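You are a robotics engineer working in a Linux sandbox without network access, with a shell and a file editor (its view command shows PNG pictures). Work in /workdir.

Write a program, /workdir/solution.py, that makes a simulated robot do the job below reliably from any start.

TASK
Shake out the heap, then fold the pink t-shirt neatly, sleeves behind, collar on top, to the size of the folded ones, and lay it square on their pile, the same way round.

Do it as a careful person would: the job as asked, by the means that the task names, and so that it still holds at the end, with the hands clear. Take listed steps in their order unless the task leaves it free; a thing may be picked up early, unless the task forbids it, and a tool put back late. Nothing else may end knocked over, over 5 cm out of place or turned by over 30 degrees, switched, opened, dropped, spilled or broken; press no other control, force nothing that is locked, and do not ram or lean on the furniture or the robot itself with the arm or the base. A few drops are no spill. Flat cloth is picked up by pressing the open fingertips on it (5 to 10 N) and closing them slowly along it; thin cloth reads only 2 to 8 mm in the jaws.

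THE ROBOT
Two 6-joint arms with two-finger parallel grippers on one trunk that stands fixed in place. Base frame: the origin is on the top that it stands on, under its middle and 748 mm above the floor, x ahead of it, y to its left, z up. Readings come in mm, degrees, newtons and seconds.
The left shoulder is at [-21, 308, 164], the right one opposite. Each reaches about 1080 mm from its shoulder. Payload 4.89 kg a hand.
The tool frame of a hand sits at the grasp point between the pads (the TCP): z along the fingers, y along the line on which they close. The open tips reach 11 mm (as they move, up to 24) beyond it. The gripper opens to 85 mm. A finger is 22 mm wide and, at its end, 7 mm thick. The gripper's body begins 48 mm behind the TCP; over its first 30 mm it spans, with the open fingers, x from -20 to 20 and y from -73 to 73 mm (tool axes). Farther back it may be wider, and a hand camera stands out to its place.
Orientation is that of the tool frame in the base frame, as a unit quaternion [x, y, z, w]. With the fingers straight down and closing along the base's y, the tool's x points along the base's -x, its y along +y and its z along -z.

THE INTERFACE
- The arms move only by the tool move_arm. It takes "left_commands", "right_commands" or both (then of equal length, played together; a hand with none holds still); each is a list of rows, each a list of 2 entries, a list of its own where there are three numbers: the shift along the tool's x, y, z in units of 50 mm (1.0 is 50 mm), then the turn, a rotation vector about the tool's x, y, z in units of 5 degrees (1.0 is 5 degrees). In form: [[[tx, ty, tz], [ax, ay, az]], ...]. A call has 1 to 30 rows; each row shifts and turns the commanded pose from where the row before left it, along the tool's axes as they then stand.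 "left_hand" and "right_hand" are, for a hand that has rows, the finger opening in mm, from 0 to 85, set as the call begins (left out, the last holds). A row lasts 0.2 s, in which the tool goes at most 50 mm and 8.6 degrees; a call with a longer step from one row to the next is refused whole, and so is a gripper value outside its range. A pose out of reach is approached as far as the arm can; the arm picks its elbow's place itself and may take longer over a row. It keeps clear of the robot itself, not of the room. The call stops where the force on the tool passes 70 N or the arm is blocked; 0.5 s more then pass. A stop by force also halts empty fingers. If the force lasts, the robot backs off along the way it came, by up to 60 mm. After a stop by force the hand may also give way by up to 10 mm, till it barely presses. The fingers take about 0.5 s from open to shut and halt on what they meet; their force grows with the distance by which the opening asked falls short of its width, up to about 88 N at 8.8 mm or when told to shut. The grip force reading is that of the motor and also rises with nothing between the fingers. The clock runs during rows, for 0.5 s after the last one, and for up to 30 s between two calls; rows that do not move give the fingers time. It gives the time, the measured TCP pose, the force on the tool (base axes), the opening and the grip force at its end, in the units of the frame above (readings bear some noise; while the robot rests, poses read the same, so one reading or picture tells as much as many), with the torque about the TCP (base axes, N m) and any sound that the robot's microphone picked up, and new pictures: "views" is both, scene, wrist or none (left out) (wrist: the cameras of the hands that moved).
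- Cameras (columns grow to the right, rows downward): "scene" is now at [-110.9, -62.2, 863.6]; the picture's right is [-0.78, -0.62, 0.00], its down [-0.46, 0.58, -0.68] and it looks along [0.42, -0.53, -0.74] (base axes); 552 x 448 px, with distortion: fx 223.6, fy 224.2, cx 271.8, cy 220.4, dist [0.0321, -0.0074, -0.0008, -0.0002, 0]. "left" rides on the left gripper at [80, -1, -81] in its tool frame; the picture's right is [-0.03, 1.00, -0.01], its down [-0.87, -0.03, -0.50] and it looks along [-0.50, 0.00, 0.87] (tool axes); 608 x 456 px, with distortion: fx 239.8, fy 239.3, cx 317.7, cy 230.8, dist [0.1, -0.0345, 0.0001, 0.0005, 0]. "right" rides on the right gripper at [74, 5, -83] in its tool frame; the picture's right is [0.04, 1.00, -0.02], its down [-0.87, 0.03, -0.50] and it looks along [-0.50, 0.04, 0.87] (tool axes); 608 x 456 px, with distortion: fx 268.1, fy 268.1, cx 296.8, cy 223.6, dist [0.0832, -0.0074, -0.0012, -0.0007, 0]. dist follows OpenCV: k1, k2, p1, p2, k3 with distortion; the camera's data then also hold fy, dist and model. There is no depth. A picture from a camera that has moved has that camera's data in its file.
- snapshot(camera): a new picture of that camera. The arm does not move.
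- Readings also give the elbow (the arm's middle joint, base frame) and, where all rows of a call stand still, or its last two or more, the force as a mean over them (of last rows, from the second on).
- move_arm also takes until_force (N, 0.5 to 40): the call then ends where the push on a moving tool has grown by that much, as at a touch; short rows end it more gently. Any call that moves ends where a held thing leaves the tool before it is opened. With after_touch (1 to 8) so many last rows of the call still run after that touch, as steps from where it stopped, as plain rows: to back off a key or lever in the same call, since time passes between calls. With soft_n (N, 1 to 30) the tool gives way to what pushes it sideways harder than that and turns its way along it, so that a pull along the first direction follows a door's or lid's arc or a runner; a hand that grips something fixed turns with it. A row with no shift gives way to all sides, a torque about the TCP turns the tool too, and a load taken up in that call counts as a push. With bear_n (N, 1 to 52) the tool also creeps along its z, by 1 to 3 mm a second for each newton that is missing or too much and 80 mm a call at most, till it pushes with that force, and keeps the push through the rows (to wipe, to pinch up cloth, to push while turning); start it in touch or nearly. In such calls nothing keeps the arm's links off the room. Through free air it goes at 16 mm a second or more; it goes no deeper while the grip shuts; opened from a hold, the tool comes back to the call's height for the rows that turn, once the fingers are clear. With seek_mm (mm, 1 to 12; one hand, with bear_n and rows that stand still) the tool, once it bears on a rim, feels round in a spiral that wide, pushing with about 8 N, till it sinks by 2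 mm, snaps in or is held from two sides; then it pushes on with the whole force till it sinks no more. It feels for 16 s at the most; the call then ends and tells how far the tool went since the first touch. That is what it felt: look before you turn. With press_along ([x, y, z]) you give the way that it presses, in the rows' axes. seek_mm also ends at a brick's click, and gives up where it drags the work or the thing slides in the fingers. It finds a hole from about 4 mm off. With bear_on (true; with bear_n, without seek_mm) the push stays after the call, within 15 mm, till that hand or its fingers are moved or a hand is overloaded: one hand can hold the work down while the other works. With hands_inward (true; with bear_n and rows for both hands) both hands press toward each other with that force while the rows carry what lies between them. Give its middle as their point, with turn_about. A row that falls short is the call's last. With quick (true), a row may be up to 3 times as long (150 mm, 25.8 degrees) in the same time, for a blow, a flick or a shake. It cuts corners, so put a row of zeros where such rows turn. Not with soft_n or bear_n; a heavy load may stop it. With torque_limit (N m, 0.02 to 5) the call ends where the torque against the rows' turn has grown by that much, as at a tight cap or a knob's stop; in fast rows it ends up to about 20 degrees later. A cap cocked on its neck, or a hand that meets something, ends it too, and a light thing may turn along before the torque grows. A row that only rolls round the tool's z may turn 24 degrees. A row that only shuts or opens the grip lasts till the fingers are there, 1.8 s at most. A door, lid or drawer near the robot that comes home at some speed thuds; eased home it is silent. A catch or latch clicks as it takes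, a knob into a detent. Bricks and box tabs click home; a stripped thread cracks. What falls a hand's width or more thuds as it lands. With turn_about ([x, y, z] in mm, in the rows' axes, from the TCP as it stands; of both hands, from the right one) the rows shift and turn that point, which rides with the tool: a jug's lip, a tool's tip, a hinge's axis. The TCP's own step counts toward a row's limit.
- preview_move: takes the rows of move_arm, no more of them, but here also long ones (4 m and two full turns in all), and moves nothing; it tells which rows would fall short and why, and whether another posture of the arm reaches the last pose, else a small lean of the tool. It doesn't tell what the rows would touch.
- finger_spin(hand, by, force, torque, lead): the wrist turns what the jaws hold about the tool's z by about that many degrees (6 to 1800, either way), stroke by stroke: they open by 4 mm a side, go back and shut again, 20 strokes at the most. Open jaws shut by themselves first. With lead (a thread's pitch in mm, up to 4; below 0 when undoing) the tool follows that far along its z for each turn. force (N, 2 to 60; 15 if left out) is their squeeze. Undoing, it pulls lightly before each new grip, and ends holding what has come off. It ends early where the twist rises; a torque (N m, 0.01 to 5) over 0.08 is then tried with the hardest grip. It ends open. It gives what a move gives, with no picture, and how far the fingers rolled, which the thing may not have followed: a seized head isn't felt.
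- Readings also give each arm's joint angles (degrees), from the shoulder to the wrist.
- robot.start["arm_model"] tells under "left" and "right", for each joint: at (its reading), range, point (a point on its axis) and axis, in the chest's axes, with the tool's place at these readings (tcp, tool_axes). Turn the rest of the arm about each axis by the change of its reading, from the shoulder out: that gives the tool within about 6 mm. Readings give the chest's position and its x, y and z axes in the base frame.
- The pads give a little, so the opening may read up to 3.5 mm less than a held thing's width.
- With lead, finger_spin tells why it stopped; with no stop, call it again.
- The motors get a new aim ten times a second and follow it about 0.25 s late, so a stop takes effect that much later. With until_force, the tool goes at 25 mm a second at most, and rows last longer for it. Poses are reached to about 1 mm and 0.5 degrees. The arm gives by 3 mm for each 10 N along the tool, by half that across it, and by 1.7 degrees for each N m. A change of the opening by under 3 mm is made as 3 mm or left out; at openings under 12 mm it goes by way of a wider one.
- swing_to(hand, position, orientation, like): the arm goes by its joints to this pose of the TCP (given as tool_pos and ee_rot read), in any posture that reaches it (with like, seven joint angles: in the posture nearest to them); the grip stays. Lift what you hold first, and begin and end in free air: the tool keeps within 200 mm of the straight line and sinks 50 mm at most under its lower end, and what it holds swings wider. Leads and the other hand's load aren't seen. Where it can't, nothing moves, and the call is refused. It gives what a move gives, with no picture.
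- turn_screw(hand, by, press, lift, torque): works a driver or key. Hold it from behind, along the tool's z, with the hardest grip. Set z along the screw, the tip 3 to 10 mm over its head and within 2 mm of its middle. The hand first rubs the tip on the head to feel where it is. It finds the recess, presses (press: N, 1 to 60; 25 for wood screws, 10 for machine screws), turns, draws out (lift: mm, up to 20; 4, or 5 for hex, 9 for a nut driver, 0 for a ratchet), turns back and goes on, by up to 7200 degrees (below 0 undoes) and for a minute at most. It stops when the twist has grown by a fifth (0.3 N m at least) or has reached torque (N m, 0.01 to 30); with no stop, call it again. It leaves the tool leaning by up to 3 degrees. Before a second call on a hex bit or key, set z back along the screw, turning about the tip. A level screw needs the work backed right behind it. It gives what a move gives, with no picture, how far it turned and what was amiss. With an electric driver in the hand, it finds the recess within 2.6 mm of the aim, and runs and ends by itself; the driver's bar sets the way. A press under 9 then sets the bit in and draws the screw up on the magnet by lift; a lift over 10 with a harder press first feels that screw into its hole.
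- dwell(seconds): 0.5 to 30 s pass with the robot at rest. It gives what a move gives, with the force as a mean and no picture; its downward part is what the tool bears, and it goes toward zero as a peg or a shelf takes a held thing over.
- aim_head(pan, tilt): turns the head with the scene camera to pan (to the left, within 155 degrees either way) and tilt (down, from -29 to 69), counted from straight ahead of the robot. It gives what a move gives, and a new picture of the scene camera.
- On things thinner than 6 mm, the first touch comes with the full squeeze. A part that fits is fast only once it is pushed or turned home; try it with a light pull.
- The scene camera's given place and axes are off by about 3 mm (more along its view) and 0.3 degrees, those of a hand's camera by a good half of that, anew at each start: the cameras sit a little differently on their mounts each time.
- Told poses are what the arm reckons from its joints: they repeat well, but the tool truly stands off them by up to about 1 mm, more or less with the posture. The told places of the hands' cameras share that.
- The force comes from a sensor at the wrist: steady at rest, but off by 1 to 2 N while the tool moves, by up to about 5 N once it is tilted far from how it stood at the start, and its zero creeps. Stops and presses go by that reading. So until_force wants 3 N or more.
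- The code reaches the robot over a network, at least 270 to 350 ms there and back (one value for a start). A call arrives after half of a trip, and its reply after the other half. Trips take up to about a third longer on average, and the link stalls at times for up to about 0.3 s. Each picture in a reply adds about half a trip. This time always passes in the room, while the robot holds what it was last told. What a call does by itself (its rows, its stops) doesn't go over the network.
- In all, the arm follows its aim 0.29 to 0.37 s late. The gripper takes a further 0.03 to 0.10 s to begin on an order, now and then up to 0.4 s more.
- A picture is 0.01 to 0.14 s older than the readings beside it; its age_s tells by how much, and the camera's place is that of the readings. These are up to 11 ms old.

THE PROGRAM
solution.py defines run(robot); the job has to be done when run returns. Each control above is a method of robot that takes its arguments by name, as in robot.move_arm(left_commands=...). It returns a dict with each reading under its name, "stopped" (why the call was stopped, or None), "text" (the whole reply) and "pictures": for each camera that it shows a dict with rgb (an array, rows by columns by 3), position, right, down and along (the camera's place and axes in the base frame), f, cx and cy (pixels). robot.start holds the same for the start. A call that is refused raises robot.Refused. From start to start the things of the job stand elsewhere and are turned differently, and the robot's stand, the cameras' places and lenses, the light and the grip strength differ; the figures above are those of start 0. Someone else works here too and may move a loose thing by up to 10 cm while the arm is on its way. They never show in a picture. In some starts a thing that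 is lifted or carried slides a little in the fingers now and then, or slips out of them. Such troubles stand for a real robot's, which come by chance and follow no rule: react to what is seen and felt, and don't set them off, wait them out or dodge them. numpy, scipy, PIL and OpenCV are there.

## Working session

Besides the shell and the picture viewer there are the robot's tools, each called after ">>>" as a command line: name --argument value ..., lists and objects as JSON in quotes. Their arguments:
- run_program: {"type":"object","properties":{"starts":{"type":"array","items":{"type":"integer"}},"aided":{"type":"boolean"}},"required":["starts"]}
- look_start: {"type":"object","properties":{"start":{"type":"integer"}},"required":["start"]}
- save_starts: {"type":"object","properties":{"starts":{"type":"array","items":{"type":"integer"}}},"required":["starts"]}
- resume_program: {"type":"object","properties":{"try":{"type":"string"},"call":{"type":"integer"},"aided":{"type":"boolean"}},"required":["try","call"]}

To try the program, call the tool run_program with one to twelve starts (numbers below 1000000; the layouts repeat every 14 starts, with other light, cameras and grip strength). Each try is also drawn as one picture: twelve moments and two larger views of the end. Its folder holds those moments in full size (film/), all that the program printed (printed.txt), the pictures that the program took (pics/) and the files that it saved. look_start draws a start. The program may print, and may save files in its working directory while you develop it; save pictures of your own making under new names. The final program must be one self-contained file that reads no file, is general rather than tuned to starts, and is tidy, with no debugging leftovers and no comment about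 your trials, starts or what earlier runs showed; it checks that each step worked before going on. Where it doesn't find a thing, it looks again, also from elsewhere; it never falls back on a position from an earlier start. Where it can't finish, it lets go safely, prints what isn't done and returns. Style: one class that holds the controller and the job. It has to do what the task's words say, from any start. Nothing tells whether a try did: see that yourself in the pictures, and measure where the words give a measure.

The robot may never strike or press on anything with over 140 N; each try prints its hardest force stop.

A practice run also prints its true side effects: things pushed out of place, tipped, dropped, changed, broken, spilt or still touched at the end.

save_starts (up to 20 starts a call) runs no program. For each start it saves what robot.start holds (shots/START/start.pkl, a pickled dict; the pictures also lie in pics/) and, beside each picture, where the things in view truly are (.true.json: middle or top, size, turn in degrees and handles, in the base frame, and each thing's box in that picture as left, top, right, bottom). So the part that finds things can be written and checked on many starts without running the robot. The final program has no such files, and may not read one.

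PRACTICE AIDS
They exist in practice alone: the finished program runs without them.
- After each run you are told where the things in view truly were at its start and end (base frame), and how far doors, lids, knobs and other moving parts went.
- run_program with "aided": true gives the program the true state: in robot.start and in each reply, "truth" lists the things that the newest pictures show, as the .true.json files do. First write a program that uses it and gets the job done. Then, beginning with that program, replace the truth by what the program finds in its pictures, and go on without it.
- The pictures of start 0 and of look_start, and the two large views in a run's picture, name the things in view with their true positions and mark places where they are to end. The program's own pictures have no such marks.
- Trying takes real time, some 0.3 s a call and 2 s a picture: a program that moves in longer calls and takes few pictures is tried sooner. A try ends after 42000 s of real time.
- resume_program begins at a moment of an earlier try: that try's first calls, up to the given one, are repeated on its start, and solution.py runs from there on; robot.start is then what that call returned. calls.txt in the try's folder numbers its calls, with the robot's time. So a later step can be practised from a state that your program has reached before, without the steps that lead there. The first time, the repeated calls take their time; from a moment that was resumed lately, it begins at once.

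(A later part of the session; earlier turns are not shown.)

```bash
cd /workdir; sed -n 1,520p solution.py
```

```text
"""Shake out a heaped t-shirt, fold it and lay it on the pile of folded ones.

Lengths are in mm and angles in degrees, in the robot's base frame. A hand's pose is
[x, y, z, yaw, lean_x, lean_y]: the shut fingertips are at x, y, z, point down and are turned
by yaw, and the wrist is then leant toward (lean_x, lean_y) by that vector's length.
"""
import contextlib
import itertools

import cv2
import numpy as np
from scipy import interpolate, ndimage, optimize
from scipy.spatial import distance
from scipy.spatial.transform import Rotation

HANDS = ("left", "right")


# ---------------------------------------------------------------- geometry

def vec(*parts):
    return np.hstack(parts).astype(float)


def unit(v):
    return v / (np.linalg.norm(v, axis=-1, keepdims=True) + 1e-9)


def toward(angle):
    return vec(np.cos(np.radians(angle)), np.sin(np.radians(angle)))


def heading(v):
    return float(np.degrees(np.arctan2(v[1], v[0])))


def wrap(angle):
    return (angle + 180.0) % 360.0 - 180.0


def to_world(frame, points):
    """Plane points given in frame = (x, y, angle), in the base frame."""
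    return np.asarray(points, float) @ np.array([toward(frame[2]), toward(frame[2] + 90)]) + frame[:2]


def to_frame(frame, points):
    return (np.asarray(points, float) - frame[:2]) @ np.array([toward(frame[2]), toward(frame[2] + 90)]).T


def resample(polygon, step):
    """Evenly spaced points round a closed polygon."""
    ring = np.vstack([polygon, polygon[:1]])
    run = vec(0, np.cumsum(np.linalg.norm(np.diff(ring, axis=0), axis=1)))
    at = np.linspace(0, run[-1], max(int(round(run[-1] / step)), 4), endpoint=False)
    return np.column_stack([np.interp(at, run, ring[:, k]) for k in range(2)])


def normals(ring, span=2):
    """Outward normals of an anticlockwise ring of points."""
    tangent = unit(np.roll(ring, -span, 0) - np.roll(ring, span, 0))
    return np.column_stack([tangent[:, 1], -tangent[:, 0]])


# ---------------------------------------------------------------- the arms' shape

ARM_FOOT = {"left": vec(60, 420, 164), "right": vec(60, -420, 164)}
UPPER_ARM, FOREARM, SIDESTEP, WRIST, HAND, TIP = 425.0, 392.0, 134.0, 100.0, 242.0, 23.0
JOINT_LOW, JOINT_HIGH = vec(-60, -60, 16, -55, 20, -169), vec(120, 90, 156, 200, 160, 169)
TRUNK = np.array([[0, 0, 40, 55], [0, 0, 120, 50], [30, 0, 170, 40], [-60, 0, 180, 40]]
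                 + [[-130, 0, z, 62] for z in range(200, 800, 50)] + [[-130, 0, 860, 90]], float)


def tool_frame(pose):
    """The TCP and the tool's axes, as columns, at a hand's pose."""
    lean = Rotation.from_rotvec([-pose[5], pose[4], 0], degrees=True)
    axes = (lean * Rotation.from_euler("z", pose[3], degrees=True)).as_matrix() * [-1, 1, -1]
    return pose[:3] - TIP * axes[:, 2], axes


def rows_along(track):
    """The rows of move_arm that lead from each pose of a track to the next."""
    tools = [tool_frame(pose) for pose in track]
    return [[((q - p) @ a / 50).tolist(), (Rotation.from_matrix(a.T @ b).as_rotvec(degrees=True) / 5).tolist()]
            for (p, a), (q, b) in zip(tools, tools[1:])]


def joined(liftings, layings):
    """Join two hands' paths to their next ones by a swing about their middle; far swings go both ways."""
    liftings, layings = np.array(liftings), np.array(layings)
    before, after = (liftings[0, -1] - liftings[1, -1])[:2] / 2, (layings[0, 0] - layings[1, 0])[:2] / 2
    turn, options = wrap(heading(after) - heading(before)), []
    for swing in (turn, turn - 360 * np.sign(turn))[:1 + (abs(turn) > 110)]:
        layings[..., 3] = liftings[:, -1:, 3] + swing + wrap(layings[..., 3] - liftings[:, -1:, 3] - swing)
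        count = max(2 + int(abs(swing) / 22), 4)
        poses = np.linspace(liftings[:, -1], layings[:, 0], count, axis=1)
        radii = np.linspace(np.linalg.norm(before), np.linalg.norm(after), count)
        spokes = radii[:, None] * [toward(heading(before) + angle) for angle in np.linspace(0, swing, count)]
        poses[..., :2] = poses[..., :2].mean(axis=0) + [spokes, -spokes]
        options.append(np.hstack([liftings[:, :-1], poses, layings[:, 1:]]))
    return options


def rod(a, b, radius, count):
    """A row of spheres (x, y, z, radius) from a to b."""
    return np.column_stack([np.linspace(a, b, count), np.full(count, radius)])


def arm_shape(hand, pose):
    """Joint angles and covering spheres of an arm; None if out of reach.

    The spheres come in two arrays: foot and upper arm, then forearm and hand.
    """
    side = 1.0 if hand == "right" else -1.0
    (tcp, axes), foot, up = tool_frame(pose), ARM_FOOT[hand], vec(0, 0, 1)
    x, y, z = axes.T
    wrist = tcp - HAND * z
    span = np.linalg.norm((wrist - foot)[:2])
    if span <= SIDESTEP:
        return None
    turn = heading(wrist - foot) - side * np.degrees(np.arcsin(SIDESTEP / span))
    out, inward = vec(toward(turn), 0), side * vec(toward(turn + 90), 0)
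    link = unit(side * np.cross(z, inward))
    knuckle = wrist - WRIST * link - SIDESTEP * inward
    ahead, above = (knuckle - foot) @ out, (knuckle - foot)[2]
    cosine = (ahead ** 2 + above ** 2 - UPPER_ARM ** 2 - FOREARM ** 2) / (2 * UPPER_ARM * FOREARM)
    if abs(cosine) >= 1:
        return None
    bend = np.arccos(cosine)
    lift = np.arctan2(ahead, above) - np.arctan2(FOREARM * np.sin(bend), UPPER_ARM + FOREARM * cosine)
    joints = vec(side * turn, np.degrees([
        lift, bend, lift + bend + np.arctan2(link[2], link @ out), np.arccos(z @ inward),
        side * np.arctan2(np.cross(x, link) @ z, -link @ x)]))
    elbow = foot + UPPER_ARM * (np.sin(lift) * out + np.cos(lift) * up)
    inner = np.vstack([rod(foot - 130 * up, foot, 75, 3), rod(foot, foot + 150 * inward, 75, 3),
                       rod(foot + 138 * inward, elbow + 138 * inward, 60, 8),
                       rod(elbow, elbow + 150 * inward, 88, 3)])
    outer = np.vstack([rod(elbow, knuckle, 45, 8), rod(knuckle - 15 * inward, knuckle + SIDESTEP * inward, 48, 3),
                       rod(wrist - 15 * z, tcp - 90 * z, 46, 5), rod(tcp - 25 * z, tcp, 28, 2),
                       rod(tcp - 68 * z - 42 * y, tcp - 68 * z + 42 * y, 26, 3),
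                       rod(tcp + 50 * x - 90 * z, tcp + 85 * x - 90 * z, 25, 2)])
    return joints, inner, outer


def gaps(a, b):
    """The least distance of each of the sets of spheres in a from each of those in b."""
    a, b = np.asarray(a), np.asarray(b)
    p, q = a.reshape(-1, 4), b.reshape(-1, 4)
    apart = distance.cdist(p[:, :3], q[:, :3]) - p[:, 3:] - q[:, 3]
    return apart.reshape(a.shape[:2] + b.shape[:2]).min(axis=(1, 3))


def gap(a, b):
    return gaps([a], [b]).item()


def crowding(apart):
    """The cost of a distance between the two arms."""
    return 10 * np.maximum(26 - apart, 0) + 0.2 * np.maximum(80 - apart, 0)


def cheapest_leans(left, right):
    """Choose among the poses for each step of both arms' paths: (cost, left path, right path).

    A step holds the poses to choose from, the wanted one first, their costs and the arm's spheres.
    """
    def changes(steps, k):
        change = distance.cdist(*(poses - poses[0] for poses, _, _ in (steps[k], steps[k - 1])))
        return 0.4 * change + 0.3 * np.maximum(change - 24, 0) ** 2

    totals = []
    for k, (a, b) in enumerate(zip(left, right)):
        totals.append(a[1][:, None] + b[1] + crowding(gaps(a[2], b[2])))
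        if k:
            halfway = (changes(left, k)[:, :, None] + totals[k - 1]).min(axis=1)
            totals[k] += (halfway[:, None] + changes(right, k)).min(axis=2)
    chosen, onward = [], 0
    for k in reversed(range(len(totals))):
        i, j = np.unravel_index(np.argmin(totals[k] + onward), totals[k].shape)
        chosen.insert(0, (left[k][0][i], right[k][0][j]))
        onward = changes(left, k)[i][:, None] + changes(right, k)[j]
    return totals[-1].min(), *np.swapaxes(chosen, 0, 1)


# ---------------------------------------------------------------- pictures as maps of the table

CELL = 2.0
MAP_ORIGIN = vec(-250, -850)
MAP = np.stack(np.meshgrid(np.arange(570), np.arange(850), indexing="ij"), -1) * CELL + MAP_ORIGIN


def project(picture, points):
    """Pixels of base-frame points in a hand's picture, and whether the picture shows them."""
    rays = points - picture["position"]
    depth = np.maximum(rays @ picture["along"], 1e-3)
    x, y = np.clip(rays @ picture["right"] / depth, -3, 3), np.clip(rays @ picture["down"] / depth, -3, 3)
    r2 = x * x + y * y
    k1, k2, p1, p2, k3 = picture.get("dist", np.zeros(5))
    gain = 1 + r2 * (k1 + r2 * (k2 + r2 * k3))
    u = picture["cx"] + picture["f"] * (x * gain + 2 * p1 * x * y + p2 * (r2 + 2 * x * x))
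    v = picture["cy"] + picture.get("fy", picture["f"]) * (y * gain + p1 * (r2 + 2 * y * y) + 2 * p2 * x * y)
    rows, columns = picture["rgb"].shape[:2]
    shown = (r2 < 2.4) & (u > 1) & (u < columns - 2) & (v > 1) & (v < rows - 2)
    # The open fingers hide the rays that meet their camera-side face.
    tcp, axes = picture["tool"]
    eye, ray = (picture["position"] - tcp) @ axes, rays @ axes
    reach = (13 - eye[0]) / np.minimum(ray[..., 0], -1e-3)
    across, along = np.abs(eye[1] + reach * ray[..., 1]), eye[2] + reach * ray[..., 2]
    hidden = (along < -40) | ((along < 18) & (across > 26) & (across < np.maximum(58, 45 - 1.5 * along)))
    return u.astype(np.float32), v.astype(np.float32), shown & ~hidden


def log_colour(picture):
    """Channels log(G/R), log(B/G) and log brightness: the first two hardly change in shadow."""
    red, green, blue = cv2.split(np.log(cv2.GaussianBlur(picture["rgb"].astype(np.float32), (0, 0), 0.7) + 8))
    return cv2.merge([green - red, blue - green, (red + green) / 2])


def top_view(picture, z):
    """The picture's log colours on the map at height z, and which cells it shows."""
    u, v, shown = project(picture, np.dstack([MAP, np.full(MAP.shape[:2], z)]))
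    return cv2.remap(log_colour(picture), u, v, cv2.INTER_LINEAR), shown


def sample(picture, colours, points, z):
    """Log colours at plane points of any array shape; NaN where the picture doesn't show them."""
    u, v, shown = project(picture, np.concatenate([points, np.full(points.shape[:-1] + (1,), z)], -1))
    values = np.stack([ndimage.map_coordinates(colours[..., k], [v, u], order=1) for k in range(3)], -1)
    values[~shown] = np.nan
    return values


def disc(radius):
    size = 2 * int(radius / CELL) + 1
    return cv2.getStructuringElement(cv2.MORPH_ELLIPSE, (size, size))


def morph(mask, operation, radius):
    return cv2.morphologyEx(mask.astype(np.uint8), operation, disc(radius)).astype(bool)


def fill(polygon):
    mask = np.zeros(MAP.shape[:2], np.uint8)
    cv2.fillPoly(mask, [np.round((polygon - MAP_ORIGIN) / CELL).astype(np.int32)[:, ::-1]], 1)
    return mask.astype(bool)


def outline(mask):
    """The smoothed, anticlockwise outline of a map mask, one point every CELL mm."""
    ring = max(cv2.findContours(mask.astype(np.uint8), cv2.RETR_EXTERNAL, cv2.CHAIN_APPROX_NONE)[0], key=len)
    ring = ndimage.gaussian_filter1d(ring[:, 0, ::-1] * CELL + MAP_ORIGIN, 1.2, axis=0, mode="wrap")
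    if cv2.contourArea(ring.astype(np.float32), oriented=True) < 0:
        ring = ring[::-1]
    return resample(ring + normals(ring) * CELL / 2, CELL)


def wood_colour(picture, z):
    """The bare top's log colour: the commonest one before the robot, pink left out."""
    colours, shown = top_view(picture, z)
    zone = colours[shown & (np.abs(MAP[..., 0] - 330) < 250) & (np.abs(MAP[..., 1]) < 480)]
    pinkness = zone[:, 1] - zone[:, 0]
    return np.median(zone[pinkness < np.percentile(pinkness, 25) + 0.25], axis=0)


def find_table(pictures, z):
    """The top's frame: its origin is the far right corner, its x points away from the robot."""
    views = [(picture, log_colour(picture), picture["wood"]) for picture in pictures]

    def best_edge(angles, offsets, span):
        scores = []
        for angle in angles:
            line = offsets[:, None, None] * toward(angle) + span[None, :, None] * toward(angle + 90)
            score = 0
            for picture, colours, wood in views:
                inside, *beyond = (sample(picture, colours, line + d * toward(angle), z) for d in (-7, 7, 24))
                step = np.clip(np.linalg.norm((inside - beyond) * [2, 1, 1], axis=-1).min(axis=0) - 0.2, 0, 0.5)
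                woody = np.exp(-np.sum(((inside - wood) / [0.2, 0.35, 0.8]) ** 2, axis=-1))
                score = score + np.nansum(step * woody, axis=1)
            scores.append(score)
        scores = ndimage.gaussian_filter(np.array(scores), (0.5, 1))
        i, j = np.unravel_index(np.argmax(scores), scores.shape)
        return angles[i], offsets[j]

    angle, far = best_edge(np.arange(-24, 24.1, 0.75), np.arange(480.0, 900, 4), np.arange(-480.0, 480, 16))
    _, right = best_edge([angle - 90], np.arange(340.0, 850, 4), np.arange(far - 440, far - 50, 8))
    return vec(far * toward(angle) + right * toward(angle - 90), angle)


def find_pink(pictures, z, region):
    """The pink shirt within a map region: the cells that look like it in every picture that shows them."""
    pink, pink_or_white, green, seen = region.copy(), region.copy(), np.zeros_like(region), np.zeros_like(region)
    for picture in pictures:
        (colours, shown), wood = top_view(picture, z), picture["wood"]
        red, blue, light = -colours[..., 0], colours[..., 1], colours[..., 2]
        green |= shown & (red < 0)
        tint = red + np.clip(light - 5.32, 0, 0.15)  # glare washes the red out
        sure = shown & region & (tint + blue > max(0.3, wood[1] - wood[0] + 0.25)) & (tint > blue + 0.05)
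        sure = morph(sure & (blue > wood[1] + 0.12) & (light > wood[2] - 1.2), cv2.MORPH_OPEN, 10)
        if sure.sum() < 200:
            continue
        cloth = np.median(colours[sure], axis=0)
        axis = (cloth - wood)[:2] * [0.4, 1]
        unlike_wood = (colours - wood)[..., :2] @ axis > 0.55 * (cloth - wood)[:2] @ axis
        tinted = unlike_wood & (tint + blue > 0.4 * (cloth[1] - cloth[0])) & (tint > blue - 0.02)
        white = (light > cloth[2]) & (blue > 0.7 * wood[1] + 0.3 * cloth[1]) & (red < 0.25)
        pink &= tinted | ~shown
        pink_or_white &= tinted | white | ~shown
        seen |= shown
    plain = morph(pink & seen, cv2.MORPH_OPEN, 2)
    rainbow = green & morph(morph(plain, cv2.MORPH_CLOSE, 60), cv2.MORPH_ERODE, 6)
    # The white clouds of the print may reach the cloth's edge.
    near = morph(plain, cv2.MORPH_CLOSE, 30) | morph(rainbow, cv2.MORPH_DILATE, 64)
    labels, count = ndimage.label(morph(pink_or_white & near & seen, cv2.MORPH_OPEN, 2))
    if count == 0:
        return None
    mask = labels == 1 + np.argmax(np.bincount(labels.ravel())[1:])
    mask = ndimage.binary_fill_holes(morph(mask, cv2.MORPH_CLOSE, 2))
    area = mask.sum() * CELL ** 2
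    if area < 6000:
        return None
    return {"mask": mask, "outline": outline(mask), "middle": MAP[mask].mean(axis=0), "area": area,
            "face up": rainbow.sum() * CELL ** 2 > 150, "pictures": pictures,
            "whole": (morph(mask, cv2.MORPH_DILATE, 4) & ~seen).sum() < 8}


# ---------------------------------------------------------------- shirt shapes

def mirrored(half):
    """A whole anticlockwise outline from its left half, which runs from the collar down."""
    half = np.array(half, float)
    return np.vstack([half, (half * [1, -1])[-2:0:-1]])


# Both outlines start between the neck points, with x toward the collar; they are scaled to what is seen.
FOLDED = mirrored([[-11, 0], [-8, 28], [0, 51], [-20, 92], [-110, 88], [-210, 82], [-220, 72], [-220, 0]])
SPREAD = mirrored([[-11, 0], [-8, 28], [0, 52], [-37, 136], [-115, 247], [-192, 190], [-170, 158],
                   [-430, 159], [-430, 0]])
NECK, SHOULDER, CUFF_TOP, CUFF_LOW, ARMPIT, HEM = SPREAD[2:8]
FOLDED_SIZE = vec(220, 176)
PILE_HEIGHT = 28.0


def guess_piles(picture, z, region):
    """Likely frames of a folded yellow shirt in one picture, the best first."""
    colours, shown = top_view(picture, z)
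    colours = cv2.GaussianBlur(colours * np.float32([1.6, 0.8, 0.45]), (0, 0), 1.5)[::2, ::2]
    shown, region, places = morph(shown, cv2.MORPH_ERODE, 8)[::2, ::2], region[::2, ::2], MAP[::2, ::2]
    slopes = np.gradient(colours, axis=(0, 1))
    edges = [np.minimum(np.linalg.norm(slopes[0] * c + slopes[1] * s, axis=-1) / 0.045, 1) * shown
             for c, s in (toward(a).astype(np.float32) for a in np.arange(12) * 15)]
    edges = [cv2.GaussianBlur(edge - 0.5 * edges[(k + 6) % 12], (0, 0), 0.8) for k, edge in enumerate(edges)]
    mean = cv2.blur(colours[..., :2], (27, 27))
    spread = np.sqrt(np.maximum(cv2.blur(colours[..., :2] ** 2, (27, 27)) - mean ** 2, 0).sum(axis=-1))
    yellow = (mean[..., 0] > -0.55) & (mean[..., 1] < -0.28) & (spread < 0.07) & shown & region
    yellow[:40], yellow[-40:], yellow[:, :40], yellow[:, -40:] = False, False, False, False
    rows, columns = np.nonzero(yellow)
    if len(rows) == 0:
        return []
    ring = resample(FOLDED, 10)
    middle = vec(FOLDED[:, 0].min() / 2, 0)
    guesses = []
    for angle in np.arange(-180.0, 180, 6):
        turned = to_world(vec(0, 0, angle), ring - middle)
        cells = np.round(turned / (2 * CELL)).astype(int)
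        score = sum(edges[round(heading(normal) / 15) % 12][rows + i, columns + j]
                    for (i, j), normal in zip(cells, normals(turned, 1))) / len(ring)
        k = np.argmax(score)
        guesses.append((score[k], vec(to_world(vec(places[rows[k], columns[k]], angle), -middle), angle)))
    guesses.sort(key=lambda guess: -guess[0])
    best = guesses[0]
    opposite = next(g for g in guesses if abs(wrap(g[1][2] - best[1][2])) > 150)
    return [frame for score, frame in (best, opposite) if score > 0.2]


def fit_pile(pictures, frame, z, size=None):
    """Fit the folded outline to where the top shirt's colour ends; without a size, also its size and height."""
    ring = resample(FOLDED, 6)
    inner = np.stack(np.meshgrid(np.arange(-170, -60, 10), np.arange(-50, 51, 10)), -1).reshape(-1, 2)
    views = []
    for picture in pictures:
        colours = log_colour(picture)
        top = sample(picture, colours, to_world(frame, inner), z)
        if np.isfinite(top).mean() > 0.5:
            unlike = np.linalg.norm((colours - np.nanmedian(top, axis=0)) / [0.07, 0.2, 0.7], axis=-1)
            views.append((picture, np.minimum(unlike / 1.6, 1).astype(np.float32), colours))
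    if not views:
        return None

    def unpack(step):
        if size is not None:
            return frame + step * [1, 1, 0.5], size, z
        return frame + step[:3] * [1, 1, 0.5], 1 + step[3:5] / 150, z + step[5]

    def contrast(step, width):
        where, scale, height = unpack(step)
        points = to_world(where, ring * scale)
        probes = points + np.array([-1, -0.4, 0.4, 1])[:, None, None] * width * normals(points, 1)
        total = 0.0
        for picture, unlike, _ in views:
            u, v, shown = project(picture, np.dstack([probes, np.full(probes.shape[:2], height)]))
            total += np.mean(vec(-1, -1, 1, 1) @ cv2.remap(unlike, u, v, cv2.INTER_LINEAR)
                             * shown.all(axis=0)) / 2
        return total / len(views) - 2e-5 * np.sum(step[3:] ** 2)

    step = np.zeros(6 if size is None else 3)
    for width in (12.0, 5.0):
        simplex = np.vstack([step, step + 0.6 * width * np.eye(len(step))])
        step = optimize.minimize(lambda s: -contrast(s, width), step, method="Nelder-Mead",
                                 options={"initial_simplex": simplex, "xatol": 0.2, "fatol": 1e-3}).x
    where, scale, height = unpack(step)
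    # The neck band shows as dark arcs round the middle of the collar end.
    arcs = np.arange(40.0, 84, 2)[:, None, None] * np.array([toward(a) for a in range(130, 231, 5)]) * [1, 0.85]
    band = 0.0
    for picture, _, colours in views:
        light = sample(picture, colours, to_world(where, arcs * scale), height + 6)[..., 2]
        band += np.mean(np.nan_to_num(np.abs(light[4:] + light[:-4] - 2 * light[2:-2]))) / len(views)
    return {"frame": where, "size": scale, "z": height, "contrast": contrast(step, 5.0), "band": band}


def find_pile(pictures, z, region, size=None):
    """The top shirt of the pile, searched for in the first picture and fitted in all of them."""
    fits = [fit_pile(pictures, frame, z, size) for frame in guess_piles(pictures[0], z, region)]
    fits = [fit for fit in fits if fit and fit["contrast"] > 0.2]
    return max(fits, key=lambda fit: fit["contrast"] + 2 * fit["band"], default=None)


def match(ring, stretch, near=None):
    """Where a stretch of the shirt's outline lies along a seen one: (misfit in mm, the shirt's frame).

    With near, only placings close to that frame count.
    """
    best = np.inf, None
    seen = ring[:, 0] + 1j * ring[:, 1]
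    for scale in (0.94, 0.97, 1.0, 1.03, 1.06):
        corners = scale * (np.array(stretch, float) @ [1, 1j])
        run = vec(0, np.cumsum(np.abs(np.diff(corners))))
        part = np.interp(np.arange(0, run[-1], CELL), run, corners)
        windows = seen[(np.arange(len(seen))[:, None] + np.arange(len(part))) % len(seen)]
        middles, centred = windows.mean(axis=1), part - part.mean()
        turns = np.exp(1j * np.angle(windows @ centred.conj()))
        misfit = np.sqrt(np.mean(np.abs(windows - middles[:, None] - turns[:, None] * centred) ** 2, axis=1))
        origins = middles - turns * part.mean() / scale
        if near is not None:
            expected = to_world(near, [part.mean().real, part.mean().imag]) @ [1, 1j]
            twist = wrap(np.angle(turns, deg=True) - near[2])
            misfit[(np.abs(middles - expected) > 35) | (np.abs(twist) > 25)] = np.inf
        k = np.argmin(misfit)
        if misfit[k] < best[0]:
            best = misfit[k], vec(origins[k].real, origins[k].imag, np.angle(turns[k], deg=True))
    return best


def hull(ring):
    return resample(cv2.convexHull(ring.astype(np.float32))[:, 0].astype(float), CELL)


def nearest(ring, point):
    return int(np.argmin(np.linalg.norm(ring - point, axis=1)))


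def outside(ring, point):
    """How far a point lies outside an outline; below zero within it."""
    return -cv2.pointPolygonTest(ring.astype(np.float32), tuple(map(float, point)), True)


def edge_at(ring, index):
    """A place to take hold of: a point of the outline and the way out of the cloth there."""
    return ring[index % len(ring)], normals(ring, 10)[index % len(ring)]


def find_sleeve(ring):
    """Match one flat sleeve with its shoulder and the neck."""
    stretch = np.vstack([SPREAD[-2:], SPREAD[:6], CUFF_LOW + 10 * unit(ARMPIT - CUFF_LOW)])
    return min(match(ring, stretch), match(ring, stretch[::-1] * [1, -1]), key=lambda m: m[0])


def shoulder_holds(ring, frame, reach, least_slope):
    """On each side of the neck, the outermost place up to reach mm from it where the top edge lies bare.

    The edge counts as bare while it slopes away from the neck by least_slope or more.
    A hold is the place on the table, the way that the shirt's x points there, and the place on the shirt.
    """
    holds = []
    seam = vec(0, np.cumsum(np.linalg.norm(np.diff(SPREAD[2:5], axis=0), axis=1)))
    for side in (1, -1):
        first = nearest(ring, to_world(frame, NECK * [1, side]))
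        edge = ring[(first + side * np.arange(round((reach + 26) / CELL))) % len(ring)]
        x, y = (to_frame(frame, edge) * [1, side]).T
        slope = ndimage.gaussian_filter1d(np.degrees(np.arctan2(-np.gradient(x), np.gradient(y))), 2)
        astray = (slope < least_slope) | (slope > 80)
        astray[:16], astray[-1] = False, True
        k = np.argmax(astray)
        k = max(k - (22 if slope[k] < least_slope else 12), 6)
        twist = side * (np.mean(slope[max(k - 8, 0):k + 9]) - 28)
        spot = vec(*[np.interp(k * CELL, seam, coordinate) for coordinate in SPREAD[2:5].T])
        holds.append((edge[k], frame[2] + twist, spot * [1, side]))
    return holds


def find_hem(ring):
    """The shirt's frame, if an edge as long as its hem runs straight between two corners of the outline."""
    corners = cv2.approxPolyDP(ring.astype(np.float32), 14, True)[:, 0]
    edges = np.roll(corners, -1, 0) - corners
    for corner, before, edge, after in zip(corners, np.roll(edges, 1, 0), edges, np.roll(edges, -1, 0)):
        bends = wrap(np.diff([heading(before), heading(edge), heading(after)]))
        if 235 < np.linalg.norm(edge) < 330 and bends.min() > 65:
            return vec(corner + edge / 2 - HEM[0] * toward(heading(edge) + 90), heading(edge) + 90)
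    return None


def hem_holds(ring, frame):
    """Holds near both corners of the hem; their places on the shirt count from the hem's middle."""
    local, inset = to_frame(frame, ring), 36
    across = local[(local[:, 0] < HEM[0] + 60) & (np.abs(local[:, 1]) < HEM[1] + 20), 1]
    points = [ring[nearest(local, vec(HEM[0] - 20, y))] for y in (across.min() + inset, across.max() - inset)]
    facing = heading(points[0] - points[1]) - 90
    return [(point, facing, vec(0, side * (HEM[1] - inset))) for point, side in zip(points, (1, -1))]


def far_holds(ring, points, angle):
    """Holds at the two of these points of an outline that lie farthest apart, above all along the given angle."""
```

```bash
cd /workdir; sed -n 520,900p solution.py
```

```text
    """Holds at the two of these points of an outline that lie farthest apart, above all along the given angle."""
    apart = distance.squareform(distance.pdist(to_frame(vec(0, 0, angle), points) * [1.6, 1]))
    tips = points[list(np.unravel_index(np.argmax(apart), apart.shape))]
    if abs(wrap(heading(tips[0] - tips[1]) - 90 - angle)) > 90:
        tips = tips[::-1]
    facing = heading(tips[0] - tips[1]) - 90
    return [(tip - 22 * edge_at(ring, nearest(ring, tip))[1], facing, vec(0, y)) for tip, y in zip(tips, (190, -190))]


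def find_collar(ring, near):
    end = NECK + 28 * unit(SHOULDER - NECK)
    return match(ring, np.vstack([end * [1, -1], SPREAD[-2:], SPREAD[:3], end]), near)


def sides_at(local, stations):
    """The left and the right ends of an outline's cuts at these x; zero where there is no cloth."""
    cuts = [local[np.abs(local[:, 0] - x) < 3, 1] for x in stations]
    return np.array([(cut.max(), cut.min()) if len(cut) else (0, 0) for cut in cuts]).T


def settle(ring, angle, stations, turn=True):
    """The frame at the middle of an outline's straight rear end, with x along its sides, which run at about that angle.

    The sides are taken at the stations, counted from that end; without turn the angle is kept.
    """
    frame = vec(ring.mean(axis=0), angle)
    for _ in range(2):
        x, y = to_frame(frame, ring).T
        frame[:2] = to_world(frame, [np.median(x[(np.abs(y) < 60) & (x < x.mean())]), 0])
        middles = sides_at(to_frame(frame, ring), stations).mean(axis=0)
        slope, offset = np.polyfit(stations, middles, 1) if turn else (0, np.median(middles))
        frame = vec(to_world(frame, [0, offset]), frame[2] + np.degrees(np.arctan(slope)))
    return frame


def judge_spread(ring, angle):
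    """A laid-out shirt's frame, and by how many mm its body and its sleeves fail to lie flat at their worst."""
    stations = np.arange(70, 200, 10)
    foot = settle(ring, angle, stations)
    left, right = sides_at(to_frame(foot, ring), stations)
    scale = np.clip(np.median(left - right) / (2 * HEM[1]), 0.96, 1.06)
    frame = vec(to_world(foot, [-scale * HEM[0], 0]), foot[2])

    def lacking(*marks):
        return max(outside(ring, to_world(frame, scale * mark * [1, side])) - slack
                   for mark, slack in marks for side in (1, -1))

    misfit, collar = find_collar(ring, frame)
    body = max(lacking((NECK, 12), (SHOULDER, 12), (ARMPIT - [40, 0], 4), (HEM, 14)), 5 * (misfit - 3.2))
    sleeves = lacking((CUFF_TOP, 25), (CUFF_LOW, 15))
    return vec(frame[:2], frame[2] if collar is None else heading(collar[:2] - foot[:2])), body, sleeves


def band_offset(pictures, end, z):
    """How far to the side of the middle of a folded shirt's end the dark arcs of its neck band lie."""
    arcs = np.arange(44.0, 80, 2)[:, None, None] * np.array([toward(a) for a in range(115, 246, 5)]) * [1, 0.85]
    shifts = np.stack(np.meshgrid(np.arange(-8, 17, 4), np.arange(-40, 41, 2), indexing="ij"), -1)
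    score = 0.0
    for picture in pictures:
        light = sample(picture, log_colour(picture), to_world(end, arcs + shifts[:, :, None, None]), z)[..., 2]
        ridges = np.clip(np.nan_to_num(light[:, :, 4:] + light[:, :, :-4] - 2 * light[:, :, 2:-2]), -0.15, 0.15)
        score = score + np.abs(ndimage.uniform_filter1d(ridges, 5)).mean(axis=(2, 3))
    return shifts[..., 1].flat[np.argmax(ndimage.gaussian_filter(score, (1, 2), mode="nearest"))]


def judge_folded(cloth, z, frame, size):
    """The corners of a folded shirt's box in a frame whose x points to its collar, and what is wrong with its shape."""
    ring = hull(to_frame(frame, cloth["outline"]))
    across = np.percentile(to_frame(frame, MAP[cloth["mask"]])[:, 1], [0.6, 99.4]) + [-3, 3]
    low, high = np.column_stack([[ring[:, 0].min(), ring[:, 0].max()], across])
    end = vec(to_world(frame, [high[0], (low[1] + high[1]) / 2]), frame[2])
    faults = {"of the wrong size": np.abs(high - low - size).max() > 22,
              "not square": max(outside(ring, low), outside(ring, (low[0], high[1]))) > 30,
              "not showing its collar in the middle": abs(band_offset(cloth["pictures"], end, z)) > 24}
    return np.array([low, high]), " and ".join(fault for fault, found in faults.items() if found)


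# ---------------------------------------------------------------- the job

OPEN, WIDE, JAW, AJAR = 85.0, 64.0, 40.0, 30.0  # finger openings: to look, to pinch many layers or few, to let go
PRESS = 7.0  # N with which the fingertips bear on the cloth
DOOR_ROOM = 80.0  # an upright hand keeps this far from the table's far edge
HALF_SPAN = 66.0  # the hands hold the narrow, folded shirt this far from its middle
LEANS = np.array([vec(0, 0)] + [lean * toward(way) for lean in (10, 21, 33, 45) for way in range(0, 360, 30)])
LEFT_PARKED = vec(30, 120, 680, 0, 0, 0)
LOOKOUTS = [(vec(320, 120, 500, 0, 27, 0), vec(373, -330, 500, 0, 18, 0)),
            (vec(330, 40, 430, 0, 30, 0), vec(400, -480, 480, 0, 10, 0)),
            (vec(400, 260, 520, 0, 20, 0), vec(400, -150, 520, 0, 10, 0))]
FIXTURES = [np.array([[-40, y - 102], [165, y - 102], [165, y + 102], [-40, y + 102]]) for y in (420, -420)]
FIXTURES.append(np.array([[-170, -55], [50, -55], [80, -25], [80, 25], [50, 55], [-170, 55]]))


class Mishap(Exception):
    """A step did not work; the shirt has to be spread out anew."""


class NoWay(Mishap):
    """The arms can't follow a path; nothing has moved."""


class Moved(Exception):
    """The shirt no longer lies where it was seen."""


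class GiveUp(Exception):
    """The job can't be finished."""


class ShirtFolder:
    def __init__(self, robot):
        self.robot = robot
        self.reading = robot.start
        self.floor = -4.0    # height of the table's top
        self.wood = {}       # its colour in each hand's camera
        self.table = None    # frame of the table's top
        self.pile = None     # frame, size and height of the pile's top shirt
        self.place = None    # frame of the neck of the spread shirt
        self.shirt = None    # where the shirt is expected
        self.collar = None   # frame at which its neck is expected, where that is known
        self.seen = None     # the shirt as it was seen since the last move
        self.setbacks = 0

    # ------------------------------------------------------------ moving

    def pose(self, hand):
        axes = Rotation.from_quat(self.reading[f"{hand}_ee_rot"]).as_matrix()
        lean = unit(-axes[:2, 2]) * np.degrees(np.arccos(min(-axes[2, 2], 1.0)))
        upright = Rotation.from_rotvec([lean[1], -lean[0], 0], degrees=True).as_matrix() @ axes
        joints = self.reading[f"{hand}_joint angles"]
        rough = (joints[6] - joints[0]) * (1 if hand == "left" else -1)
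        yaw = rough + wrap(heading(-upright[:, 0]) - rough)
        return vec(self.reading[f"{hand}_tool_pos"] + TIP * axes[:, 2], yaw, lean)

    def holds(self, hand):
        return 0.2 < self.reading[f"{hand}_finger_gap"] < 15

    def send(self, **order):
        self.seen = None
        try:
            self.reading = self.robot.move_arm(**order)
        except self.robot.Refused as refusal:
            raise Mishap(f"a move was refused ({refusal})") from refusal
        if self.reading["stopped"] and "until_force" not in order:
            raise Mishap(self.reading["stopped"])

    def move(self, paths, step=44.0, opening=None, views=None, **options):
        """Take the hands through their lists of poses together, step mm a row; a pose out of reach is passed by."""
        keys = np.array([np.vstack([self.pose(hand), *path]) for hand, path in paths.items()])
        legs = np.diff(keys, axis=1)
        counts = np.maximum(np.linalg.norm(legs[..., :3], axis=2) / step, np.linalg.norm(legs[..., 3:], axis=2) / 7)
        ends = np.cumsum(np.maximum(counts.max(axis=0), 1))
        rows = int(np.ceil(ends[-1]))
        times = np.linspace(0, ends[-1], rows + 1)
        tracks = interpolate.interp1d(vec(0, ends), keys, axis=1)(times)
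        for first in range(0, rows, 30):
            last = min(first + 30, rows)
            order = {f"{hand}_commands": rows_along(track[first:last + 1]) for hand, track in zip(paths, tracks)}
            if opening is not None and first == 0:
                order.update({f"{hand}_hand": opening for hand in paths})
            if views and last == rows:
                order["views"] = views
            self.send(**order, **options)
            off = np.linalg.norm(tracks - [[self.pose(hand)] for hand in paths], axis=2).max(axis=0)
            if off[last] > 12 and not {"bear_n", "until_force"} & set(options):
                passed = np.searchsorted(ends, times[first + np.argmin(off[first:last + 1])], "right") + 1
                if passed >= len(ends):
                    raise Mishap("an arm could not reach")
                rest = {hand: path[passed:] for hand, path in paths.items()}
                return self.move(rest, np.min(step), None, views, **options)

    def strain(self, hand, pose):
        """How far a pose goes past the joints' ranges or into the robot and the room; with the arm's spheres."""
        shape = arm_shape(hand, pose)
        if shape is None:
            return 500.0, rod(pose[:3], pose[:3], 50, 40)
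        joints, inner, outer = shape
        spheres = np.vstack([inner, outer])
        hanging = rod(pose[:3], pose[:3] * [1, 1, 0], 26, 12)
        clear = [gap(spheres, TRUNK) - 15, gap(outer[8:-2], inner[:-3]) - 30, gap(outer[-2:], inner[:-3]) - 6,
                 gap(hanging, inner[4:6]), outer[:16, 2].min() - self.floor - 70]
        if self.table is not None:
            clear.append(-5 * (to_frame(self.table, outer[:, :2])[:, 0] + outer[:, 3] + 8).max())
        beyond = np.maximum(np.maximum(JOINT_LOW - joints, joints - JOINT_HIGH), 0)
        return 5 * beyond.sum() - np.minimum(clear, 0).sum(), spheres

    def trouble(self, paths):
        """The worst strain and crowding on the straight ways through the hands' poses."""
        count = len(next(iter(paths.values())))
        keys = np.array([paths.get(hand, [self.pose(hand)] * count) for hand in HANDS])
        run = vec(0, np.cumsum(np.linalg.norm(np.diff(keys, axis=1) * [1, 1, 1, 2, 4, 4], axis=2).max(axis=0) + 1))
        worst = 0.0
        for poses in interpolate.interp1d(run, keys.swapaxes(0, 1), axis=0)(np.arange(run[-1], 20, -45)):
            (left, a), (right, b) = (self.strain(hand, pose) for hand, pose in zip(HANDS, poses))
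            worst = max(worst, 10 * (left + right) + crowding(gap(a, b)))
        return worst

    def rise(self, hand, height=120.0):
        pose = self.pose(hand)
        pose[2] = max(pose[2], self.floor + height)
        return pose

    def travel(self, goals, **options):
        """Take empty hands up and over to their goals, by the first way that keeps the arms clear."""
        starts = np.array([self.rise(hand) for hand in goals])
        ends = np.array(list(goals.values()))
        turning, leading = vec(0, 0, 0, 1, 1, 1), np.eye(len(goals))[:, :1]
        best_cost, best = np.inf, None
        for share in (0.5, turning, 1 - turning, leading, 1 - leading):
            way = {hand: [a, via, b] for hand, a, via, b in zip(goals, starts, starts + share * (ends - starts), ends)}
            cost = self.trouble(way)
            if cost < best_cost:
                best_cost, best = cost, way
            if cost < 10:
                break
        self.move(best, **options)

    def leanings(self, hand, pose, level=False):
        """The pose with each of the added leans, their costs and the arm's spheres; level keeps both tips level."""
        leans = to_world(vec(0, 0, pose[3]), LEANS[np.abs(LEANS[:, 1]) < 1] if level else LEANS)
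        poses = pose + np.pad(leans, ((0, 0), (4, 0)))
        strains, spheres = zip(*(self.strain(hand, trial) for trial in poses))
        return poses, 10 * np.array(strains) + np.sum(leans ** 2, axis=1) / (12 if level else 40), spheres

    def ease(self, hand, pose):
        poses, costs, _ = self.leanings(hand, pose)
        return poses[np.argmin(costs)]

    def turnings(self, hand, path):
        """The steps to choose from for each way round in which a hand can follow a path."""
        turned = (np.array(path) + vec(0, 0, 0, 180 * half_turns, 0, 0) for half_turns in range(-3, 4))
        return [[self.leanings(hand, pose, k < 2) for k, pose in enumerate(poses)] for poses in turned
                if all(abs(pose[3] - heading(pose[:3] - ARM_FOOT[hand])) < 190 for pose in poses)]

    def plan(self, *options):
        """Choose among pairs of paths and share them out among the hands, turned and leant as the arms do best.

        A path begins with the poses above and on the place that is pinched. A single one goes to the right hand.
        """
        pairs = []
        for paths in options:
            if len(paths) == 2:
                for a, b in (paths, paths[::-1]):
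                    pairs += itertools.product(self.turnings("left", a), self.turnings("right", b))
            else:
                idle = [part[:1] for part in self.leanings("left", self.pose("left"))]
                pairs += [([idle] * len(steps), steps) for steps in self.turnings("right", paths[0])]
        best_cost, best = np.inf, None
        for pair in pairs:
            cost, left, right = cheapest_leans(*pair)
            chosen = {"left": left, "right": right} if len(options[0]) == 2 else {"right": right}
            trouble = self.trouble(chosen) if cost < best_cost else np.inf
            if trouble < 600 and cost + trouble < best_cost:
                best_cost, best = cost + trouble, chosen
        if best is None:
            raise NoWay("the arms can't follow the path")
        return best

    # ------------------------------------------------------------ looking

    def pictures(self):
        """The hands' pictures of the last move, each with its tool's frame and the table's colour as seen from afar."""
        pictures = []
        for hand in HANDS:
            if hand in self.reading["pictures"]:
                picture = dict(self.reading["pictures"][hand], tool=tool_frame(self.pose(hand)))
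                if self.pose(hand)[2] > 200:
                    self.wood[hand] = wood_colour(picture, self.floor)
                pictures.append(dict(picture, wood=self.wood[hand]))
        return pictures

    def top(self):
        local = to_frame(self.table, MAP)
        return (local[..., 0] < 4) & (local[..., 0] > -780) & (local[..., 1] > -4) & (local[..., 1] < 1100)

    def pile_mask(self):
        return fill(to_world(self.pile["frame"], FOLDED * self.pile["size"]))

    def pile_size(self):
        return self.pile["size"] * FOLDED_SIZE

    def pile_box(self):
        """Two corners of the pile's box in its frame; its rounded edges reach a little beyond the fitted outline."""
        length, width = self.pile_size() + [5, 10]
        return np.array([[-length, -width / 2], [0, width / 2]])

    def pink_on_pile(self):
        return find_pink(self.view_pile(), self.pile["z"] + 22, morph(self.pile_mask(), cv2.MORPH_DILATE, 60))

    def pink_in(self, pictures, height=4.0):
        return find_pink(pictures, self.floor + height, self.top() & ~morph(self.pile_mask(), cv2.MORPH_DILATE, 18))

    def look(self, height=4.0):
        """Look at the shirt with both hands; where it isn't wholly in view, look again from elsewhere."""
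        if self.seen:
            return self.seen
        for elsewhere in (vec(400, -260), vec(400, 0), vec(400, 200), None):
            x, y = to_frame(self.table, self.shirt)
            x, y = np.clip(to_world(self.table, [min(x, -200), y]), [350, -260], [600, 200])
            self.travel({"left": self.ease("left", vec(x, y + 150, 430, -90, 0, 0)),
                         "right": self.ease("right", vec(x, y - 150, 430, 90, 0, 0))}, opening=OPEN, views="wrist")
            cloth = self.pink_in(self.pictures(), height)
            expected, self.shirt = self.shirt, cloth["middle"] if cloth else elsewhere
            if cloth and (cloth["whole"] or np.linalg.norm(self.shirt - expected) < 50):
                self.seen = dict(cloth, confirmed=np.linalg.norm(self.shirt - expected) < 3)
                return self.seen
        raise GiveUp("the pink shirt is not to be seen on the table")

    def still_there(self, cloth):
        """Whether the hands above the cloth see its edge where it was."""
        shifts = []
        for picture in self.pictures():
            now, ring = self.pink_in([picture]), cloth["outline"]
            shown = project(picture, np.column_stack([ring, np.full(len(ring), self.floor)]))[2]
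            near = ring[shown & (np.linalg.norm(ring - picture["tool"][0][:2], axis=1) < 60)]
            if now and len(near):
                shifts.append(np.percentile([abs(outside(now["outline"], point)) for point in near], 75))
        return max(shifts, default=np.inf) < 15

    def survey(self):
        """Find the table, the pile and the heap, and choose where to work."""
        for left, right in LOOKOUTS:
            self.travel({"left": left, "right": right}, opening=OPEN, views="wrist")
            pictures = self.pictures()
            self.table = find_table(pictures, self.floor)
            self.pile = find_pile(pictures[:1], self.floor + PILE_HEIGHT, self.top(), vec(1, 1))
            heap = self.pile and self.pink_in(pictures)
            if heap:
                self.shirt = heap["middle"]
                self.feel_table(heap)
                self.table = find_table(pictures, self.floor)
                if self.measure_pile():
                    self.place = self.choose_place()
                    return
        raise GiveUp("the pink heap and the pile were not both found")

    def clearance(self):
        """Map of the distance to the pile and to what the robot stands on."""
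        taken = np.any([self.pile_mask()] + [fill(polygon) for polygon in FIXTURES], axis=0)
        return (ndimage.distance_transform_edt(~taken) - ndimage.distance_transform_edt(taken)) * CELL

    def feel_table(self, heap):
        free = (self.clearance() > 90) & morph(self.top() & ~heap["mask"], cv2.MORPH_ERODE, 130)
        spot = MAP[free][nearest(MAP[free], vec(420, 0))]
        self.move({"left": [vec(330, 250, 500, 0, 0, 0)] * 2,
                   "right": [vec(spot, 180, 0, 0, 0), vec(spot, 15, 0, 0, 0)]}, opening=JAW)
        if not self.press(["right"]):
            raise GiveUp("the table's top was not felt")
        self.floor = self.pose("right")[2] + 2.5

    def view_pile(self):
        """Two pictures of the pile from the right hand."""
        middle = to_world(self.pile["frame"], [-FOLDED_SIZE[0] / 2, 0])
        self.travel({"right": self.rise("right", 230), "left": LEFT_PARKED}, opening=OPEN)
        pictures = []
        for offset, lean in ((vec(95, 10), vec(28, 0)), (vec(156, -86), vec(38, -10))):
            self.travel({"right": self.ease("right", vec(middle + offset, 270, 0, lean))}, views="wrist")
            pictures += self.pictures()
        return pictures

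    def measure_pile(self):
        pile = find_pile(self.view_pile(), self.floor + PILE_HEIGHT, self.top())
        self.pile = pile or self.pile
        return pile is not None

    def choose_place(self):
        """The frame in which to spread the shirt, with the most room for it and for the hands that fold it."""
        clearance = self.clearance()
        body = np.vstack([resample(SPREAD, 30) * [1, 0.95], [HEM - [55, 5], (HEM - [55, 5]) * [1, -1]]])
        grips = np.array([[x, side * y] for x, y in ((-5, 66), (-60, 168), (-120, 218), (-410, 156))
                          for side in (1, -1)])
        origins = np.stack(np.meshgrid(np.arange(250, 600, 10), np.arange(-480, -100, 10)), -1).reshape(-1, 1, 2)
        best_score, best = -np.inf, None
        for angle in range(-120, -95, 3):
            points = origins + to_world(vec(0, 0, angle), np.vstack([grips, body]))
            free = ndimage.map_coordinates(clearance, np.moveaxis((points - MAP_ORIGIN) / CELL, -1, 0), order=0)
            local, n = to_frame(self.table, points), len(grips)
            feet = np.hstack([np.linalg.norm(points[:, :n] - foot[:2], axis=2) for foot in ARM_FOOT.values()])
            room = np.hstack([free[:, :n] - 62, free[:, n:] - 20, -local[:, :n, 0] - 90, local[..., 1] - 100,
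                              feet - 270, (900 - feet) / 2])
            score = -np.exp(-room / 15).sum(axis=1) - 0.05 * abs(angle + 108)
            if score.max() > best_score:
```

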